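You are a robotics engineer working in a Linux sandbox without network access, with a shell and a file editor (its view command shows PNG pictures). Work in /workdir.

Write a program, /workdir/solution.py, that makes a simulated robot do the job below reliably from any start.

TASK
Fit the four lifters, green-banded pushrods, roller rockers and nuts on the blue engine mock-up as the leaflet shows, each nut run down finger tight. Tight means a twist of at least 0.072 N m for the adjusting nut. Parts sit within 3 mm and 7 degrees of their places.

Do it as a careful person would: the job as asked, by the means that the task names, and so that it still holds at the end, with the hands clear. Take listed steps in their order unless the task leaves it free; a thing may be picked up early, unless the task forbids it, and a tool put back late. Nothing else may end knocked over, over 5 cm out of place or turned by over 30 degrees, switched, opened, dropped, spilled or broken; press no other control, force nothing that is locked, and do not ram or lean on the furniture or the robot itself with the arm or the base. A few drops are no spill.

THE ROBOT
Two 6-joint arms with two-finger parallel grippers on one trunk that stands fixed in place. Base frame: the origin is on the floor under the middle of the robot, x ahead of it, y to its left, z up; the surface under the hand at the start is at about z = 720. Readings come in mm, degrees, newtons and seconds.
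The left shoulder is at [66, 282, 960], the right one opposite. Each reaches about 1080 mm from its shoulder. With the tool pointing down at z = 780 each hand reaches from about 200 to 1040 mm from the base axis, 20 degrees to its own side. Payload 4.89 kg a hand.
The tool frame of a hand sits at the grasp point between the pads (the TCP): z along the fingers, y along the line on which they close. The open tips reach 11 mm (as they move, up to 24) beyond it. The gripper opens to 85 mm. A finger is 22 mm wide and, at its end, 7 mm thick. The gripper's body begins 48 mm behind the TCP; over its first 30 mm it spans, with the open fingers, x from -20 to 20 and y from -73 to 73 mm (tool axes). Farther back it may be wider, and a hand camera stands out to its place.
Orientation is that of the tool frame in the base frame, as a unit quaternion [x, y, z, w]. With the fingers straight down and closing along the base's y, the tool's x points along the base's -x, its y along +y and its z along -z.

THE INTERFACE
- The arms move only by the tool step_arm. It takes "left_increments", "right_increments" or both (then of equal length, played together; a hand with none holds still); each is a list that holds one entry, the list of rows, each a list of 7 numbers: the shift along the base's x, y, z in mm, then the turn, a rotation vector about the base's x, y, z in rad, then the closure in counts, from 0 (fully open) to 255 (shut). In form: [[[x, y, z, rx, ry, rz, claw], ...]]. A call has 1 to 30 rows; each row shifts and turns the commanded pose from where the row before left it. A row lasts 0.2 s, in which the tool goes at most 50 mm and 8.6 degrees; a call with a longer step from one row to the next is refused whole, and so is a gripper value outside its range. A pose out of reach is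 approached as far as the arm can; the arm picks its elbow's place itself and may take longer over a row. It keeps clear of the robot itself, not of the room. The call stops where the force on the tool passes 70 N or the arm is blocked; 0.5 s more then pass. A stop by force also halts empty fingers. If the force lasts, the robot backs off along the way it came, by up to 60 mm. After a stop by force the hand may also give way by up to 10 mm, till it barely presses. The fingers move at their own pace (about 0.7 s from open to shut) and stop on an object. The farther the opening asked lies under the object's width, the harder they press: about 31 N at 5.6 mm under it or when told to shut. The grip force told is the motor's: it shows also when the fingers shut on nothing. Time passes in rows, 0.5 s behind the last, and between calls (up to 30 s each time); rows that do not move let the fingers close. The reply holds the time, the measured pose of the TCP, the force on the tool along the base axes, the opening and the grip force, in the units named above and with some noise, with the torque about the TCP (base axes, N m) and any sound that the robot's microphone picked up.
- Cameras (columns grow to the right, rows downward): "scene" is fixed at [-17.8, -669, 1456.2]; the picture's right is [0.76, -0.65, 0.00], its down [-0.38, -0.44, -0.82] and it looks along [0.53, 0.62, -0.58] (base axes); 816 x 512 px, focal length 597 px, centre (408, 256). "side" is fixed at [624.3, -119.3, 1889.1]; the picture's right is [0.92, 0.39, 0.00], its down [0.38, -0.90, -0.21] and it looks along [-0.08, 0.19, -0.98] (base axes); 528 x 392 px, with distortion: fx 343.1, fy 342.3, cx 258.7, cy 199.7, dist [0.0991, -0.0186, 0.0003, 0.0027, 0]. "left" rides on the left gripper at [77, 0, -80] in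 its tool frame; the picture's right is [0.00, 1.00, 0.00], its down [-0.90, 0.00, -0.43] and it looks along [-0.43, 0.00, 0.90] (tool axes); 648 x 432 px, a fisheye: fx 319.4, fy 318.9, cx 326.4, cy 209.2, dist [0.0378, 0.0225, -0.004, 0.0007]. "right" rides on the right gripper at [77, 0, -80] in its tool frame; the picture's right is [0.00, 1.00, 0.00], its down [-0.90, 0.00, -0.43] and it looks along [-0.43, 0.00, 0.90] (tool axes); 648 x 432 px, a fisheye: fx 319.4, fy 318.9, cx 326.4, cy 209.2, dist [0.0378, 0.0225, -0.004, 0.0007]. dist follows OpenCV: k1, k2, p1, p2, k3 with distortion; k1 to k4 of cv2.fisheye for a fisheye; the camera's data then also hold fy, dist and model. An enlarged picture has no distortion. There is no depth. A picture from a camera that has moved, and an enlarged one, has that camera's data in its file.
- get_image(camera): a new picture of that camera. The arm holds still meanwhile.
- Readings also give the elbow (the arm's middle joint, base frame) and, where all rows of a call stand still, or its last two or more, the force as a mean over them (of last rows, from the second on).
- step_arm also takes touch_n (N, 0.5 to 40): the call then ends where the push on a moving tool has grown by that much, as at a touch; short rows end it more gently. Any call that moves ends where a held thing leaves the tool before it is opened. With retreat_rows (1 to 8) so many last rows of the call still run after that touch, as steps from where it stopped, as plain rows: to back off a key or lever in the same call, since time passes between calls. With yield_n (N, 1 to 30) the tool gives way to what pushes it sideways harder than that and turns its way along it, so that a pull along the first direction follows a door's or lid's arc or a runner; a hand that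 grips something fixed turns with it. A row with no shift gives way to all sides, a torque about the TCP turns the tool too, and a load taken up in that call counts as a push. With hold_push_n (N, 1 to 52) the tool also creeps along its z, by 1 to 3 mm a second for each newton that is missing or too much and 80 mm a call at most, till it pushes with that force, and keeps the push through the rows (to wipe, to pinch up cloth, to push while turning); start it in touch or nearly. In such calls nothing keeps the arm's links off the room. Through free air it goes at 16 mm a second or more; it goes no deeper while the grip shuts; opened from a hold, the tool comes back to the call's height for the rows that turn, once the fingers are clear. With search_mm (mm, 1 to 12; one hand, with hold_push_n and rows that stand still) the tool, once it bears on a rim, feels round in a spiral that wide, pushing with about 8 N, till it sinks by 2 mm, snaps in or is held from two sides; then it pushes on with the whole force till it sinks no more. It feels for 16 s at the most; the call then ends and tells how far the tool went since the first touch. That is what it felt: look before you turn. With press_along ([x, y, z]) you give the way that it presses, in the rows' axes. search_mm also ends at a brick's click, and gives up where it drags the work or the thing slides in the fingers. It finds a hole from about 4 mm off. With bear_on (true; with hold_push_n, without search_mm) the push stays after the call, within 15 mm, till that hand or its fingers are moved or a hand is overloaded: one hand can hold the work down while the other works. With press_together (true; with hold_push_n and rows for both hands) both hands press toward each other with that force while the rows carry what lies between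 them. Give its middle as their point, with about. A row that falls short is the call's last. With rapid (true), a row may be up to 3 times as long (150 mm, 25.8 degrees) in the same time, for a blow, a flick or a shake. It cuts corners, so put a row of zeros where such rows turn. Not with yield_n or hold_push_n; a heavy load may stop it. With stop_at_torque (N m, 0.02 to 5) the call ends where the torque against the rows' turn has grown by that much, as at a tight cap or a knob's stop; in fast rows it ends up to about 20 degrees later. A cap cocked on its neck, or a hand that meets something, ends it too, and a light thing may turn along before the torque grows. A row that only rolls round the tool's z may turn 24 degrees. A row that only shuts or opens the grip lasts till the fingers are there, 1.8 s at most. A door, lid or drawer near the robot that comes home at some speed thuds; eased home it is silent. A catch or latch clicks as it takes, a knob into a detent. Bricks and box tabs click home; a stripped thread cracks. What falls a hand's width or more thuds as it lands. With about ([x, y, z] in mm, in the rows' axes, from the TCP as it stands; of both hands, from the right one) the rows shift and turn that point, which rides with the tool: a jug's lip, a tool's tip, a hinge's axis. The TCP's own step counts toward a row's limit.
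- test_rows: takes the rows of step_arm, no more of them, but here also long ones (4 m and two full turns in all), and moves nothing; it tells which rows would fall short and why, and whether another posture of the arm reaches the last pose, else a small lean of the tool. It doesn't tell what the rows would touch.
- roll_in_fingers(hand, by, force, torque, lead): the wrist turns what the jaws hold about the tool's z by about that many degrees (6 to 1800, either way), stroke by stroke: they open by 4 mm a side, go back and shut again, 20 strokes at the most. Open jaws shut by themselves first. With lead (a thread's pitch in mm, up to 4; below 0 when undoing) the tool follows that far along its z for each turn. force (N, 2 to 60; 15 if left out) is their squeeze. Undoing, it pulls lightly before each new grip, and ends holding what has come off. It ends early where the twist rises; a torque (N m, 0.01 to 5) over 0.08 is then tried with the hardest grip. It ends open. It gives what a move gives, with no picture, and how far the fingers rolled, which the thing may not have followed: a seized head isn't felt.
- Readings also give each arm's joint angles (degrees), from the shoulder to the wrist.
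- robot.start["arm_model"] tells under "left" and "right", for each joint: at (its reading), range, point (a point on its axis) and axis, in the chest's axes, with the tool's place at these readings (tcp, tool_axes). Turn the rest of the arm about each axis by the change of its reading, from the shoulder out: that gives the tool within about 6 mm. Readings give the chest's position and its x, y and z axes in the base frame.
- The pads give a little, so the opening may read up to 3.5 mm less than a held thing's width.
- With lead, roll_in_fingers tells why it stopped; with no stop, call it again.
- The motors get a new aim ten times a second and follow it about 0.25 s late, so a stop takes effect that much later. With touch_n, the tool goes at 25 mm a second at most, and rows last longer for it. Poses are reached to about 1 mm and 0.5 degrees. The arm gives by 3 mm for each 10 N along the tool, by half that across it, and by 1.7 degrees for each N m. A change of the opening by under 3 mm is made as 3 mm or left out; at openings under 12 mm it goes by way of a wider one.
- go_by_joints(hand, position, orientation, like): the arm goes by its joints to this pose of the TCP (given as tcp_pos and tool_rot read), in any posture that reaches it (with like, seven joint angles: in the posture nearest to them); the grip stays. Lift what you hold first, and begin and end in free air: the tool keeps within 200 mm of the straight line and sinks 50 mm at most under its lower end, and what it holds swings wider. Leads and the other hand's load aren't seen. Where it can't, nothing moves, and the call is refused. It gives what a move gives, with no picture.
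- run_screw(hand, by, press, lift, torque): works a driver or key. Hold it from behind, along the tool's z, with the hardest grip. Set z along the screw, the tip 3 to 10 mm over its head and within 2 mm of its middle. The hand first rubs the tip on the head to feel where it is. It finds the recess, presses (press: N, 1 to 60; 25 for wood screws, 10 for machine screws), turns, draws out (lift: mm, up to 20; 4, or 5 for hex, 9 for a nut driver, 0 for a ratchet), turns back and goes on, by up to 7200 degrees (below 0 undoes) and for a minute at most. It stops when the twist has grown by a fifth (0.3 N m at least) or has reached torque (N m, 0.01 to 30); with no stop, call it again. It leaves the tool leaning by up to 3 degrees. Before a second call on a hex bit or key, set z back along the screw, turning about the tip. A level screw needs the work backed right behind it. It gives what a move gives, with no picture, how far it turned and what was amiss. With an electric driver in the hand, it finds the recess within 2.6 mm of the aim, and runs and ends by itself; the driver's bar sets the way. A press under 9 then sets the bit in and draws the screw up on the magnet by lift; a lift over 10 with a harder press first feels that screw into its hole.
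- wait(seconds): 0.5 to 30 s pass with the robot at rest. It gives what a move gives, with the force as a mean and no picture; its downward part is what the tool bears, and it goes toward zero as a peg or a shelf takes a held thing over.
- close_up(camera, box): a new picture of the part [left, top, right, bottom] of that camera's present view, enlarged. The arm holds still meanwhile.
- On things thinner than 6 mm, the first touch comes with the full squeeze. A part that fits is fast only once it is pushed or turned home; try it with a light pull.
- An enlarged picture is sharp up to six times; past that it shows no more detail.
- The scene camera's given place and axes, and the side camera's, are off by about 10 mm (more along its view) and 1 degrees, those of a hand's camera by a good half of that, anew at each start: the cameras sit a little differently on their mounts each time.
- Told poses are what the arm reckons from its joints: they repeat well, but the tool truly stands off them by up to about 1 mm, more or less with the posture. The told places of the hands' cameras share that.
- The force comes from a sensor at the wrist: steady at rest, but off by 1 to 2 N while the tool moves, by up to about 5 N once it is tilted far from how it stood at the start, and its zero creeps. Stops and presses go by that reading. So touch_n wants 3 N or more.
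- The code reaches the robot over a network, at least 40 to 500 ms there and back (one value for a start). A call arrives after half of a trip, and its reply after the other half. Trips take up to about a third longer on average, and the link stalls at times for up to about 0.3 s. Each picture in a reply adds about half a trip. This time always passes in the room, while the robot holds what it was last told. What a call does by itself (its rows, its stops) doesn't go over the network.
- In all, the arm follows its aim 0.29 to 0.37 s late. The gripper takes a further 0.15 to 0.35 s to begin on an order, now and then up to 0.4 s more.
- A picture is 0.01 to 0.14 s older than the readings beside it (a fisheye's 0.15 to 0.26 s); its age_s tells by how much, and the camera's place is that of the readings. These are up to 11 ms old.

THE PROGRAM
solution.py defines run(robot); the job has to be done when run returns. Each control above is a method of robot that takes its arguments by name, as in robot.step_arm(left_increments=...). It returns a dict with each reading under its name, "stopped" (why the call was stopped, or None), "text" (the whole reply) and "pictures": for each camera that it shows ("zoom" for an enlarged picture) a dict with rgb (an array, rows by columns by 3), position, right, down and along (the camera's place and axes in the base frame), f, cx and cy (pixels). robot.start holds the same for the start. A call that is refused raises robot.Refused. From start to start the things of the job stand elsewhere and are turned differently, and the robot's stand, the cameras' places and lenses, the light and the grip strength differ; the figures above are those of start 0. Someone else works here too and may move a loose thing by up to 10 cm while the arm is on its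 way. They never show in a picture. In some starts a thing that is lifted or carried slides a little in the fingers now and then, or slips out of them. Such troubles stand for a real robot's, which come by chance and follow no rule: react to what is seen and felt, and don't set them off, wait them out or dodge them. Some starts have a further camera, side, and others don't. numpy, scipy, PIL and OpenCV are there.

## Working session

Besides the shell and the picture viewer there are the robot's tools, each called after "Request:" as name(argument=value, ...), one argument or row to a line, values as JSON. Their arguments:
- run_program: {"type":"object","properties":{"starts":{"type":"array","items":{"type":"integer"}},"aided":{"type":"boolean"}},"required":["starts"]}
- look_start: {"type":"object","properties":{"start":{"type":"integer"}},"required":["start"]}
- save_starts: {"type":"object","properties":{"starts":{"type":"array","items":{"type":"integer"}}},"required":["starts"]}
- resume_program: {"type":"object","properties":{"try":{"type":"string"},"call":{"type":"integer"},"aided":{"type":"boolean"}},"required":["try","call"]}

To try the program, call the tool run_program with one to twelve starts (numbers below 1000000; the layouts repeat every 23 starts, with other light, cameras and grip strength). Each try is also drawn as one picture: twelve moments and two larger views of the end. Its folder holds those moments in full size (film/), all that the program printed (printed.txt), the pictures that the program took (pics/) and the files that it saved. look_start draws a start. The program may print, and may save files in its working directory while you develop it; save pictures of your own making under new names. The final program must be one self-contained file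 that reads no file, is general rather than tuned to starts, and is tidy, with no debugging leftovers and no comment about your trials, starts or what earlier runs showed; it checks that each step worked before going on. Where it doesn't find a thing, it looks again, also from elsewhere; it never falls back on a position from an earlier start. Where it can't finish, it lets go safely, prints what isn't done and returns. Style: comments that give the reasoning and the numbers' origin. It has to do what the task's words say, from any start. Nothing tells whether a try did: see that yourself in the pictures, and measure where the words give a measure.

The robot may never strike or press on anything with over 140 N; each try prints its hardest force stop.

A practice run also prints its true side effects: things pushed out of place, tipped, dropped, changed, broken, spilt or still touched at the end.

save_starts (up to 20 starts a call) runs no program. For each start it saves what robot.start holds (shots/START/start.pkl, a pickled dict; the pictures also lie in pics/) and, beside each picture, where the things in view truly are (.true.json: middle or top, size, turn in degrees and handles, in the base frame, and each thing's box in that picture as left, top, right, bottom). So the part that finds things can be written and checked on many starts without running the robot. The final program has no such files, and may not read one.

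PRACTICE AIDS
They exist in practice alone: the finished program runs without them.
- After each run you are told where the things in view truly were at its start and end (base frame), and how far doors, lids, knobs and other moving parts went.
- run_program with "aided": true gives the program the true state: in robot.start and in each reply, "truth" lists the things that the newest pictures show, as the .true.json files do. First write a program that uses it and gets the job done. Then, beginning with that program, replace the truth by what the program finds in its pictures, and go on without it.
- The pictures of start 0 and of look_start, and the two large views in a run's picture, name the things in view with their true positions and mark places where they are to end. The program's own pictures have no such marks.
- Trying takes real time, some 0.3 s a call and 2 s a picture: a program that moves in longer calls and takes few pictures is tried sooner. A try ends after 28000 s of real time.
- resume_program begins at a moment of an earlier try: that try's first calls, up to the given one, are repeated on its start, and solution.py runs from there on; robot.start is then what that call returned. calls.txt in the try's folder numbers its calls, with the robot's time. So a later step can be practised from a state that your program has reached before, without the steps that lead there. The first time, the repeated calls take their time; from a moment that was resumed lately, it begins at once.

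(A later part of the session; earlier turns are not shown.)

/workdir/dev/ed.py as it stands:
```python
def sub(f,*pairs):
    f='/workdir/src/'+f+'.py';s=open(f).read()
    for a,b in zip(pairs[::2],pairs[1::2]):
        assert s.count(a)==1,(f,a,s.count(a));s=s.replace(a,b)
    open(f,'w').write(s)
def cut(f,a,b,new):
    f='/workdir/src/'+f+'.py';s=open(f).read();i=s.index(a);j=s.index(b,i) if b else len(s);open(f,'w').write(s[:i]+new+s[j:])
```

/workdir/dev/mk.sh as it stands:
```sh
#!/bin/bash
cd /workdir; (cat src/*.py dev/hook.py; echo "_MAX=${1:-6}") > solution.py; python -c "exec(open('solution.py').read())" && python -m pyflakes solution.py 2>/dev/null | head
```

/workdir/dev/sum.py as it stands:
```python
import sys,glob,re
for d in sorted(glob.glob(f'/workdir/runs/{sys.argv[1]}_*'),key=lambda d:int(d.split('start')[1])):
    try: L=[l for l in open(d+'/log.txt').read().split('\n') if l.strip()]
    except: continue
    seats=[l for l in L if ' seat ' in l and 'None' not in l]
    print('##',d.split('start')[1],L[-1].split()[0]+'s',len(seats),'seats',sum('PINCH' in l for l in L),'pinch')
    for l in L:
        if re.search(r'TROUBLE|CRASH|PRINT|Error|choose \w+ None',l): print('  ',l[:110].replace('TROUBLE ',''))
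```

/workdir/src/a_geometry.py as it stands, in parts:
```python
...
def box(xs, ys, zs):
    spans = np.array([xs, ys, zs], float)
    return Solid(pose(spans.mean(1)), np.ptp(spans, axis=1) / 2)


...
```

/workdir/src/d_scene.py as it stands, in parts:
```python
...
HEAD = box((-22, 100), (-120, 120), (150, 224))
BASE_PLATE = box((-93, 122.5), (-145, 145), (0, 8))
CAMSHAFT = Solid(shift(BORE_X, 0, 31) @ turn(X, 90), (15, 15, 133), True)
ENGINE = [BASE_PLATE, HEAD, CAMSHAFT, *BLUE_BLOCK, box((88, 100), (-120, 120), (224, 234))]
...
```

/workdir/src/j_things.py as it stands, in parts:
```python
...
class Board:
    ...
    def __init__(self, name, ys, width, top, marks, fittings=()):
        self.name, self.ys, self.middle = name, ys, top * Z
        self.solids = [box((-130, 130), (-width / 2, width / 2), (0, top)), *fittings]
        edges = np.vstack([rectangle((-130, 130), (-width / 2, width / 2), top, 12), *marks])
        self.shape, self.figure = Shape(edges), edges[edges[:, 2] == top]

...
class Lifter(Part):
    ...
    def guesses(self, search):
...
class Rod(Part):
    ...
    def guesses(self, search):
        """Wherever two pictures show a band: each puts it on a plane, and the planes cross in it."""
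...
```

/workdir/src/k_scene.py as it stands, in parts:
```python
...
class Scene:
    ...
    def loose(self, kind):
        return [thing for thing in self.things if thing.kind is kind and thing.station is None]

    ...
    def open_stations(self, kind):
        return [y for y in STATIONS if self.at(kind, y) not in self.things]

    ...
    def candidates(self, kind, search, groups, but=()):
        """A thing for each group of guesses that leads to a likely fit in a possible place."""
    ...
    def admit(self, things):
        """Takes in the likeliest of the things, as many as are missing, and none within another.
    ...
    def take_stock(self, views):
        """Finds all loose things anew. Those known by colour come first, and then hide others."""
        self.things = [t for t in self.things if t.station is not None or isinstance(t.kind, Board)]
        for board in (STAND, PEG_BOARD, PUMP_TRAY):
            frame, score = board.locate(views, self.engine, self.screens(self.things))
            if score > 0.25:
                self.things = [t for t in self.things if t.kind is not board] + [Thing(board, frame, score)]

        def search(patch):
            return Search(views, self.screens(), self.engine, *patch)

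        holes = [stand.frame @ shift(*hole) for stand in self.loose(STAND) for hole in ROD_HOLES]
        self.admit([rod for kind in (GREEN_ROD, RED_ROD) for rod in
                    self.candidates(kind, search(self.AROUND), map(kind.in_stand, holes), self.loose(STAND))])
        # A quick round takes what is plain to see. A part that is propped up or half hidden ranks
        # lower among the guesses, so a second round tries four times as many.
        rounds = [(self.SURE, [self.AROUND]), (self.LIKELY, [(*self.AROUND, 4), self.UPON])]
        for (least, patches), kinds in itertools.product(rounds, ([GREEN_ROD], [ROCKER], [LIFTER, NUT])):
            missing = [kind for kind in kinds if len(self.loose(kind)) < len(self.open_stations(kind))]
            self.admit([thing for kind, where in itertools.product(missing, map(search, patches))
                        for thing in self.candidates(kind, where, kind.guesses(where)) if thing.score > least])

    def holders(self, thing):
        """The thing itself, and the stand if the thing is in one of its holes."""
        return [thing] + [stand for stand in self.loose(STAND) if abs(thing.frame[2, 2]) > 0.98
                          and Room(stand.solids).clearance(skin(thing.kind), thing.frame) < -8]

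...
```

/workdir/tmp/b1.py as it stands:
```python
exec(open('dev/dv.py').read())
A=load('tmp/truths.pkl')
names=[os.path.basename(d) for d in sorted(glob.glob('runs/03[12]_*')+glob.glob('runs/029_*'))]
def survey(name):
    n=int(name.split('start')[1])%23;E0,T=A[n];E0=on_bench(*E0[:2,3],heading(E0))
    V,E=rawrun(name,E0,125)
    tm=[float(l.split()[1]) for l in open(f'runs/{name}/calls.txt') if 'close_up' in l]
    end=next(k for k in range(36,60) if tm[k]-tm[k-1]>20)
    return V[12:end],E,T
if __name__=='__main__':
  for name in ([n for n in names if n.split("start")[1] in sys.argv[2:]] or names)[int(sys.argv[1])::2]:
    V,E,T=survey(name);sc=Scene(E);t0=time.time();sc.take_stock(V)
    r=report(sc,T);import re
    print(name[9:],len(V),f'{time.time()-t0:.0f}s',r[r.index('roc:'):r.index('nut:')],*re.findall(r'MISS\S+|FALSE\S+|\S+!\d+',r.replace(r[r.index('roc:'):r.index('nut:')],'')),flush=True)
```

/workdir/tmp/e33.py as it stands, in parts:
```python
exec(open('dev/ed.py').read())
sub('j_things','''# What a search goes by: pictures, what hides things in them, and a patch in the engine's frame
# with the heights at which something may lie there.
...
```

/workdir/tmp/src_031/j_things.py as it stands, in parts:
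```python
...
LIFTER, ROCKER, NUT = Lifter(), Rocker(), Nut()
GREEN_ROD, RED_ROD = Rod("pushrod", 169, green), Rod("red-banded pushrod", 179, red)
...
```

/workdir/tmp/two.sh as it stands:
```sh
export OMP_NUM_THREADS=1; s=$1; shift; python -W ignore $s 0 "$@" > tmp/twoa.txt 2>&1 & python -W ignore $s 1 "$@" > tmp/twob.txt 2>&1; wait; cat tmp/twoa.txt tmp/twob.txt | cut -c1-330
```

```bash
cd /workdir && cat > tmp/e34.py <<'EOF'
exec(open('dev/ed.py').read())
cut('k_scene','''        # A quick round takes what''','''    def holders(''','''        # A quick round takes what is plain to see. A part that is propped up or half hidden ranks
        # lower among the guesses, so a second round tries four times as many. The engine comes last.
        rounds = [(self.SURE, self.AROUND), (self.LIKELY, (*self.AROUND, 4)), (self.LIKELY, self.UPON)]
        for (least, patch), kinds in itertools.product(rounds, ([GREEN_ROD], [ROCKER], [LIFTER, NUT])):
            self.admit([thing for kind in kinds if len(self.loose(kind)) < len(self.open_stations(kind))
                        for thing in self.candidates(kind, search(patch), kind.guesses(search(patch)))
                        if thing.score > least])

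''')
sub('d_scene','''BASE_PLATE = box((-93, 122.5), (-145, 145), (0, 8))
''','''# The plate, like the boards, is continued into the bench, so that it tells how deep a part is sunk in.
BASE_PLATE = box((-93, 122.5), (-145, 145), (-30, 8))
''')
sub('j_things',"self.solids = [box((-130, 130), (-width / 2, width / 2), (0, top)), *fittings]","self.solids = [box((-130, 130), (-width / 2, width / 2), (-30, top)), *fittings]")
EOF
python tmp/e34.py; grep -n "BASE_PLATE" src/*.py; bash tmp/two.sh tmp/b1.py 55 57 127 56
```

```text
src/d_scene.py:12:BASE_PLATE = box((-93, 122.5), (-145, 145), (-30, 8))
src/d_scene.py:14:ENGINE = [BASE_PLATE, HEAD, CAMSHAFT, *BLUE_BLOCK, box((88, 100), (-120, 120), (224, 234))]
55 31 78s roc: MISS[206,2,18]t155 74/2 67/1 75/2  FALSE-roc54[206,4,32]
57 31 95s roc: 82/1 67/2 68/5 81/3 
56 31 48s roc: 72/2 78/2 72/2 80/2 
127 31 108s roc: 69/2 44/1 72/1 59/1 
```

```bash
cd /workdir && OMP_NUM_THREADS=1 timeout 500 python -W ignore dev/smoke.py 0 0.03 2 2>&1 | tail -3 | cut -c1-200; dev/mk.sh 14; tail -2 solution.py | cut -c1-100
```

```text
Trying again, as the nut has slipped out of the fingers.
All sixteen parts are fitted, and the nuts are tight.
smoke done 77
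    s=_G['job'].scene;_snap('end');_p([s.lacking(k) for k in STEPS],_G.get('n',0))
_MAX=14
```

Request:
run_program(
  starts=[233,237,238,250,117,121],
  aided=true,
)

```text
start 233: the program ran to its end; ended at 3339 s after 1045 calls; force stops 0; side effects: none; picture: runs/033_start233/film.png
truly, at the start (base frame, mm): solid lifter middle [724.0, 256.0, 745.0], turned -28.0 degrees; green-banded pushrod middle [612.0, 374.0, 809.0], turned -90.0 degrees; roller rocker middle [731.0, -68.0, 739.0], turned -30.0 degrees; solid lifter middle [424.0, 390.0, 745.0], turned 90.0 degrees; green-banded pushrod middle [612.0, 278.0, 809.0], turned -90.0 degrees; roller rocker middle [495.0, -346.0, 738.0], turned -70.0 degrees; solid lifter middle [462.0, 233.0, 745.0], turned 102.0 degrees; green-banded pushrod middle [677.0, 374.0, 809.0], turned -90.0 degrees; roller rocker middle [748.0, 27.0, 739.0], turned 34.0 degrees; solid lifter middle [543.0, 408.0, 745.0], turned -138.0 degrees; green-banded pushrod middle [677.0, 327.0, 809.0], turned -90.0 degrees; roller rocker middle [783.0, -132.0, 739.0], turned -158.0 degrees; adjusting nut middle [597.0, -97.0, 732.0], turned 112.0 degrees; adjusting nut middle [413.0, -128.0, 728.0], turned 76.0 degrees; adjusting nut middle [640.0, -110.0, 740.0], turned -61.0 degrees; adjusting nut middle [486.0, -117.0, 740.0], turned -105.0 degrees
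truly, at the end (base frame, mm): solid lifter middle [515.0, -6.0, 791.0], turned 110.0 degrees; green-banded pushrod middle [529.0, 104.0, 894.0], turned -101.0 degrees; roller rocker middle [570.0, 104.0, 981.0], turned 179.0 degrees; solid lifter middle [515.0, 36.0, 791.0], turned -73.0 degrees; green-banded pushrod middle [529.0, -6.0, 894.0], turned -107.0 degrees; roller rocker middle [570.0, 146.0, 981.0], turned 180.0 degrees; solid lifter middle [515.0, 146.0, 791.0], turned 178.0 degrees; green-banded pushrod middle [529.0, 146.0, 894.0], turned -105.0 degrees; roller rocker middle [570.0, -6.0, 981.0], turned 180.0 degrees; solid lifter middle [515.0, 104.0, 791.0], turned -18.0 degrees; green-banded pushrod middle [529.0, 36.0, 894.0], turned -106.0 degrees; roller rocker middle [570.0, 36.0, 981.0], turned 180.0 degrees; adjusting nut middle [568.0, -6.0, 999.0], turned 35.0 degrees; adjusting nut middle [568.0, 36.0, 999.0], turned 43.0 degrees; adjusting nut middle [568.0, 104.0, 999.0], turned 51.0 degrees; adjusting nut middle [568.0, 146.0, 999.0], turned 19.0 degrees
[0, 0, 0, 0] 1

start 237: the program ran to its end; ended at 4202 s after 1341 calls; force stops 0; side effects: none; picture: runs/033_start237/film.png
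truly, at the start (base frame, mm): solid lifter middle [846.0, 71.0, 745.0], turned -174.0 degrees; green-banded pushrod middle [704.0, 156.0, 809.0], turned -98.0 degrees; roller rocker middle [733.0, -290.0, 738.0], turned -161.0 degrees; solid lifter middle [709.0, 24.0, 751.0], turned 116.0 degrees; green-banded pushrod middle [691.0, 61.0, 809.0], turned -98.0 degrees; roller rocker middle [836.0, -200.0, 739.0], turned -61.0 degrees; solid lifter middle [674.0, 199.0, 745.0], turned -73.0 degrees; green-banded pushrod middle [768.0, 147.0, 809.0], turned -98.0 degrees; roller rocker middle [833.0, -455.0, 739.0], turned -67.0 degrees; solid lifter middle [561.0, -141.0, 745.0], turned -52.0 degrees; green-banded pushrod middle [761.0, 100.0, 809.0], turned -98.0 degrees; roller rocker middle [830.0, -143.0, 739.0], turned 26.0 degrees; adjusting nut middle [706.0, -503.0, 728.0], turned 53.0 degrees; adjusting nut middle [553.0, -239.0, 728.0], turned -6.0 degrees; adjusting nut middle [604.0, -472.0, 728.0], turned 92.0 degrees; adjusting nut middle [682.0, -386.0, 740.0], turned -150.0 degrees
truly, at the end (base frame, mm): solid lifter middle [615.0, -164.0, 791.0], turned -78.0 degrees; green-banded pushrod middle [629.0, -54.0, 894.0], turned -105.0 degrees; roller rocker middle [670.0, -96.0, 981.0], turned 179.0 degrees; solid lifter middle [615.0, -206.0, 791.0], turned 178.0 degrees; green-banded pushrod middle [629.0, -205.0, 894.0], turned 89.0 degrees; roller rocker middle [670.0, -206.0, 981.0], turned -179.0 degrees; solid lifter middle [615.0, -96.0, 791.0], turned 63.0 degrees; green-banded pushrod middle [630.0, -164.0, 894.0], turned -89.0 degrees; roller rocker middle [670.0, -54.0, 981.0], turned 180.0 degrees; solid lifter middle [615.0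, -54.0, 791.0], turned -55.0 degrees; green-banded pushrod middle [629.0, -96.0, 894.0], turned -104.0 degrees; roller rocker middle [670.0, -164.0, 981.0], turned 180.0 degrees; adjusting nut middle [668.0, -54.0, 999.0], turned 35.0 degrees; adjusting nut middle [668.0, -96.0, 999.0], turned -59.0 degrees; adjusting nut middle [668.0, -164.0, 999.0], turned 125.0 degrees; adjusting nut middle [668.0, -206.0, 999.0], turned 169.0 degrees
[0, 0, 0, 0] 3

start 238: the program ran to its end; ended at 4716 s after 1491 calls; force stops 0; side effects: none; picture: runs/033_start238/film.png
truly, at the start (base frame, mm): solid lifter middle [775.0, 198.0, 745.0], turned 93.0 degrees; green-banded pushrod middle [684.0, 252.0, 809.0], turned -100.0 degrees; roller rocker middle [511.0, -448.0, 733.0], turned 2.0 degrees; solid lifter middle [490.0, 246.0, 745.0], turned 139.0 degrees; green-banded pushrod middle [667.0, 157.0, 809.0], turned -100.0 degrees; roller rocker middle [570.0, -409.0, 733.0], turned 140.0 degrees; solid lifter middle [504.0, 55.0, 745.0], turned 102.0 degrees; green-banded pushrod middle [748.0, 240.0, 809.0], turned -100.0 degrees; roller rocker middle [625.0, -456.0, 739.0], turned 12.0 degrees; solid lifter middle [813.0, 272.0, 745.0], turned 71.0 degrees; green-banded pushrod middle [739.0, 193.0, 809.0], turned -100.0 degrees; roller rocker middle [579.0, -203.0, 739.0], turned -24.0 degrees; adjusting nut middle [462.0, -27.0, 728.0], turned -169.0 degrees; adjusting nut middle [503.0, -112.0, 728.0], turned -89.0 degrees; adjusting nut middle [801.0, -344.0, 728.0], turned -35.0 degrees; adjusting nut middle [499.0, -77.0, 728.0], turned 18.0 degrees
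truly, at the end (base frame, mm): solid lifter middle [565.0, -106.0, 791.0], turned 115.0 degrees; green-banded pushrod middle [579.0, -106.0, 894.0], turned -106.0 degrees; roller rocker middle [620.0, 46.0, 981.0], turned 179.0 degrees; solid lifter middle [565.0, -64.0, 791.0], turned 123.0 degrees; green-banded pushrod middle [579.0, 46.0, 894.0], turned -77.0 degrees; roller rocker middle [620.0, -106.0, 981.0], turned 180.0 degrees; solid lifter middle [565.0, 46.0, 791.0], turned 133.0 degrees; green-banded pushrod middle [579.0, 4.0, 894.0], turned -121.0 degrees; roller rocker middle [620.0, 4.0, 981.0], turned 180.0 degrees; solid lifter middle [565.0, 4.0, 791.0], turned -155.0 degrees; green-banded pushrod middle [579.0, -64.0, 894.0], turned -106.0 degrees; roller rocker middle [620.0, -64.0, 981.0], turned 179.0 degrees; adjusting nut middle [618.0, 46.0, 999.0], turned 35.0 degrees; adjusting nut middle [618.0, -106.0, 999.0], turned 27.0 degrees; adjusting nut middle [618.0, 4.0, 999.0], turned 28.0 degrees; adjusting nut middle [618.0, -64.0, 999.0], turned 40.0 degrees
[0, 0, 0, 0] 6

start 250: the program ran to its end; ended at 1620 s after 517 calls; force stops 0; side effects: none; picture: runs/033_start250/film.png
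truly, at the start (base frame, mm): solid lifter middle [380.0, -135.0, 745.0], turned 29.0 degrees; green-banded pushrod middle [593.0, 1.0, 809.0], turned -93.0 degrees; roller rocker middle [688.0, -391.0, 739.0], turned -83.0 degrees; solid lifter middle [391.0, -310.0, 745.0], turned 57.0 degrees; green-banded pushrod middle [588.0, -96.0, 809.0], turned -93.0 degrees; roller rocker middle [482.0, -435.0, 745.0], turned 18.0 degrees; solid lifter middle [573.0, 68.0, 745.0], turned -5.0 degrees; green-banded pushrod middle [658.0, -3.0, 809.0], turned -93.0 degrees; roller rocker middle [649.0, -593.0, 741.0], turned -13.0 degrees; solid lifter middle [678.0, -177.0, 745.0], turned 36.0 degrees; green-banded pushrod middle [655.0, -50.0, 809.0], turned -93.0 degrees; roller rocker middle [501.0, -642.0, 733.0], turned 12.0 degrees; adjusting nut middle [361.0, -536.0, 728.0], turned 138.0 degrees; adjusting nut middle [380.0, -237.0, 728.0], turned -103.0 degrees; adjusting nut middle [671.0, -335.0, 728.0], turned 172.0 degrees; adjusting nut middle [692.0, -496.0, 728.0], turned -132.0 degrees
truly, at the end (base frame, mm): solid lifter middle [465.0, -204.0, 791.0], turned 91.0 degrees; green-banded pushrod middle [593.0, 1.0, 809.0], turned -93.0 degrees; roller rocker middle [688.0, -391.0, 739.0], turned -83.0 degrees; solid lifter middle [465.0, -314.0, 791.0], turned 87.0 degrees; green-banded pushrod middle [588.0, -96.0, 809.0], turned -93.0 degrees; roller rocker middle [482.0, -435.0, 745.0], turned 18.0 degrees; solid lifter middle [465.0, -246.0, 791.0], turned -170.0 degrees; green-banded pushrod middle [658.0, -3.0, 809.0], turned -93.0 degrees; roller rocker middle [649.0, -593.0, 741.0], turned -13.0 degrees; solid lifter middle [787.0, -205.0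, 731.0], turned -170.0 degrees; green-banded pushrod middle [655.0, -50.0, 809.0], turned -93.0 degrees; roller rocker middle [501.0, -642.0, 733.0], turned 12.0 degrees; adjusting nut middle [361.0, -536.0, 728.0], turned 138.0 degrees; adjusting nut middle [380.0, -237.0, 728.0], turned -103.0 degrees; adjusting nut middle [671.0, -335.0, 728.0], turned 172.0 degrees; adjusting nut middle [692.0, -496.0, 728.0], turned -132.0 degrees
[1, 4, 4, 4] 1

start 117: the program ran to its end; ended at 2373 s after 774 calls; force stops 0; side effects: vt lifter3 on the floor; picture: runs/033_start117/film.png
truly, at the start (base frame, mm): solid lifter middle [379.0, 148.0, 731.0], turned -94.0 degrees; green-banded pushrod middle [562.0, 324.0, 809.0], turned -90.0 degrees; roller rocker middle [416.0, -145.0, 741.0], turned 76.0 degrees; solid lifter middle [672.0, 214.0, 745.0], turned -145.0 degrees; green-banded pushrod middle [562.0, 228.0, 809.0], turned -90.0 degrees; roller rocker middle [597.0, -297.0, 751.0], turned 175.0 degrees; solid lifter middle [663.0, 272.0, 745.0], turned -156.0 degrees; green-banded pushrod middle [627.0, 324.0, 809.0], turned -90.0 degrees; roller rocker middle [701.0, 22.0, 739.0], turned 133.0 degrees; solid lifter middle [362.0, 312.0, 745.0], turned 13.0 degrees; green-banded pushrod middle [627.0, 276.0, 809.0], turned -90.0 degrees; roller rocker middle [369.0, -79.0, 739.0], turned 28.0 degrees; adjusting nut middle [702.0, -249.0, 728.0], turned -110.0 degrees; adjusting nut middle [609.0, -120.0, 736.0], turned -112.0 degrees; adjusting nut middle [618.0, -343.0, 728.0], turned -54.0 degrees; adjusting nut middle [632.0, -147.0, 728.0], turned -105.0 degrees
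truly, at the end (base frame, mm): solid lifter middle [379.0, 148.0, 731.0], turned -94.0 degrees; green-banded pushrod middle [562.0, 324.0, 809.0], turned -90.0 degrees; roller rocker middle [416.0, -145.0, 741.0], turned 76.0 degrees; solid lifter middle [465.0, 96.0, 791.0], turned 116.0 degrees; green-banded pushrod middle [562.0, 228.0, 809.0], turned -90.0 degrees; roller rocker middle [597.0, -297.0, 751.0], turned 175.0 degrees; solid lifter middle [465.0, 54.0, 791.0], turned 7.0 degrees; green-banded pushrod middle [627.0, 324.0, 809.0], turned -90.0 degrees; roller rocker middle [701.0, 22.0, 739.0], turned 133.0 degrees; solid lifter middle [534.0, 442.0, 11.0], turned -128.0 degrees; green-banded pushrod middle [627.0, 276.0, 809.0], turned -90.0 degrees; roller rocker middle [369.0, -79.0, 739.0], turned 28.0 degrees; adjusting nut middle [702.0, -249.0, 728.0], turned -110.0 degrees; adjusting nut middle [609.0, -120.0, 736.0], turned -112.0 degrees; adjusting nut middle [618.0, -343.0, 728.0], turned -54.0 degrees; adjusting nut middle [632.0, -147.0, 728.0], turned -105.0 degrees
[2, 4, 4, 4] 2

start 121: the program ran to its end; ended at 3408 s after 1099 calls; force stops 0; side effects: none; picture: runs/033_start121/film.png
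truly, at the start (base frame, mm): solid lifter middle [769.0, 2.0, 745.0], turned 142.0 degrees; green-banded pushrod middle [612.0, 74.0, 809.0], turned -90.0 degrees; roller rocker middle [415.0, -356.0, 739.0], turned 74.0 degrees; solid lifter middle [729.0, -93.0, 745.0], turned 80.0 degrees; green-banded pushrod middle [612.0, -22.0, 809.0], turned -90.0 degrees; roller rocker middle [541.0, -482.0, 751.0], turned -6.0 degrees; solid lifter middle [598.0, -72.0, 745.0], turned -44.0 degrees; green-banded pushrod middle [677.0, 74.0, 809.0], turned -90.0 degrees; roller rocker middle [493.0, -390.0, 739.0], turned 141.0 degrees; solid lifter middle [424.0, 74.0, 745.0], turned -149.0 degrees; green-banded pushrod middle [677.0, 27.0, 809.0], turned -90.0 degrees; roller rocker middle [732.0, -593.0, 739.0], turned -173.0 degrees; adjusting nut middle [561.0, -583.0, 728.0], turned -37.0 degrees; adjusting nut middle [707.0, -379.0, 728.0], turned -22.0 degrees; adjusting nut middle [489.0, -597.0, 728.0], turned -35.0 degrees; adjusting nut middle [735.0, -492.0, 728.0], turned 109.0 degrees
truly, at the end (base frame, mm): solid lifter middle [515.0, -154.0, 791.0], turned -140.0 degrees; green-banded pushrod middle [529.0, -264.0, 894.0], turned -104.0 degrees; roller rocker middle [570.0, -264.0, 981.0], turned -180.0 degrees; solid lifter middle [515.0, -306.0, 791.0], turned -159.0 degrees; green-banded pushrod middle [529.0, -196.0, 894.0], turned -105.0 degrees; roller rocker middle [570.0, -196.0, 981.0], turned 179.0 degrees; solid lifter middle [515.0, -264.0, 791.0], turned -28.0 degrees; green-banded pushrod middle [529.0, -154.0, 894.0], turned -103.0 degrees; roller rocker middle [570.0, -306.0, 981.0], turned 179.0 degrees; solid lifter middle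 [515.0, -196.0, 791.0], turned -119.0 degrees; green-banded pushrod middle [529.0, -306.0, 894.0], turned -104.0 degrees; roller rocker middle [570.0, -154.0, 981.0], turned 179.0 degrees; adjusting nut middle [568.0, -306.0, 999.0], turned -160.0 degrees; adjusting nut middle [568.0, -264.0, 999.0], turned -50.0 degrees; adjusting nut middle [568.0, -196.0, 999.0], turned 68.0 degrees; adjusting nut middle [568.0, -154.0, 999.0], turned 50.0 degrees
[0, 0, 0, 0] 2
```

```bash
cd /workdir && ls && wc -l src/*.py && python -W ignore dev/sum.py 033 | head -80
```

```text
dev
pics
runs
shots
solution.py
src
start0
tmp
   176 src/a_geometry.py
    58 src/b_view.py
    95 src/c_body.py
    39 src/d_scene.py
   333 src/e_arm.py
   248 src/h_edges.py
    81 src/i_engine.py
   263 src/j_things.py
   208 src/k_scene.py
   246 src/l_plan.py
   472 src/m_job.py
  2219 total
## 117 2350s 2 seats 0 pinch
   254 p49 the left hand stopped in a narrow place: stopped in row 12 (left hand): the held thing left th
   417 p86 a lifter is no longer where it was seen
   546 p121 choose right None 388cpu
   974 p151 choose left None 501cpu
   1036 p157 choose right None 518cpu
   1105 p167 choose left None 536cpu
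   1172 p177 choose right None 556cpu
   1244 p187 choose left None 576cpu
   1324 p197 choose right None 599cpu
   1397 p207 choose left None 617cpu
   1478 p217 choose right None 640cpu
   1549 p227 choose left None 659cpu
   1629 p237 choose right None 680cpu
   1693 p247 choose left None 698cpu
   1785 p257 choose right None 722cpu
   1856 p267 choose left None 739cpu
   1922 p277 choose right None 756cpu
   1985 p287 choose left None 773cpu
   2046 p297 choose right None 792cpu
   2110 p307 choose left None 809cpu
   2196 p317 choose right None 830cpu
   2270 p327 choose left None 849cpu
   2350 p337 choose right None 872cpu
   2350 p337 PRINT Giving up, as it makes no more headway. Not done: 2 lifter(s), 4 pushrod(s), 4 rocker(s), 4 nu
## 121 3401s 21 seats 3 pinch
   655 p79 the left arm stopped on its way: stopped in row 13 (left hand): the held thing left the tool; 
   1767 p210 a nut is no longer where it was seen
   3401 p329 PRINT All sixteen parts are fitted, and the nuts are tight.
## 233 3331s 21 seats 3 pinch
   2734 p234 the fingers shut to 0.0 mm, which is not on the nut
   2908 p271 choose left None 502cpu
   3331 p292 PRINT All sixteen parts are fitted, and the nuts are tight.
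## 237 4193s 23 seats 5 pinch
   522 p69 the left hand stopped in a narrow place: stopped in row 8 (left hand): the held thing left the
   844 p116 choose left None 299cpu
   915 p122 choose right None 327cpu
   2069 p230 a peg board is no longer where it was seen
   3413 p359 the left hand stopped in a narrow place: stopped in row 8 (left hand): the held thing left t
   4193 p424 PRINT All sixteen parts are fitted, and the nuts are tight.
## 238 4705s 24 seats 2 pinch
   651 p78 no lifter is where one was seen
   1553 p173 a rocker is no longer where it was seen
   1791 p216 the right arm stopped on its way: stopped in row 7 (right hand): the held thing left the too
   2578 p335 no more rockers are to be seen
   2724 p372 a peg board is no longer where it was seen
   4257 p472 the left hand stopped in a narrow place: stopped in row 10 (left hand): the held thing left 
   4705 p516 PRINT All sixteen parts are fitted, and the nuts are tight.
## 250 1598s 4 seats 0 pinch
   622 p79 the right hand stopped in a narrow place: stopped in row 9 (right hand): the held thing left t
   757 p114 choose right None 345cpu
   806 p120 choose left None 359cpu
   855 p126 choose right None 377cpu
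   905 p132 choose left None 391cpu
   954 p138 choose right None 409cpu
   1004 p144 choose left None 423cpu
   1054 p150 choose right None 441cpu
   1104 p156 choose left None 454cpu
   1153 p162 choose right None 471cpu
   1202 p168 choose left None 485cpu
   1252 p174 choose right None 502cpu
   1300 p180 choose left None 516cpu
   1350 p186 choose right None 534cpu
   1401 p192 choose left None 547cpu
   1450 p198 choose right None 565cpu
   1500 p204 choose left None 577cpu
   1548 p210 choose right None 594cpu
   1598 p216 choose left None 608cpu
   1598 p216 PRINT Giving up, as it makes no more headway. Not done: 1 lifter(s), 4 pushrod(s), 4 rocker(s), 4 nu
```

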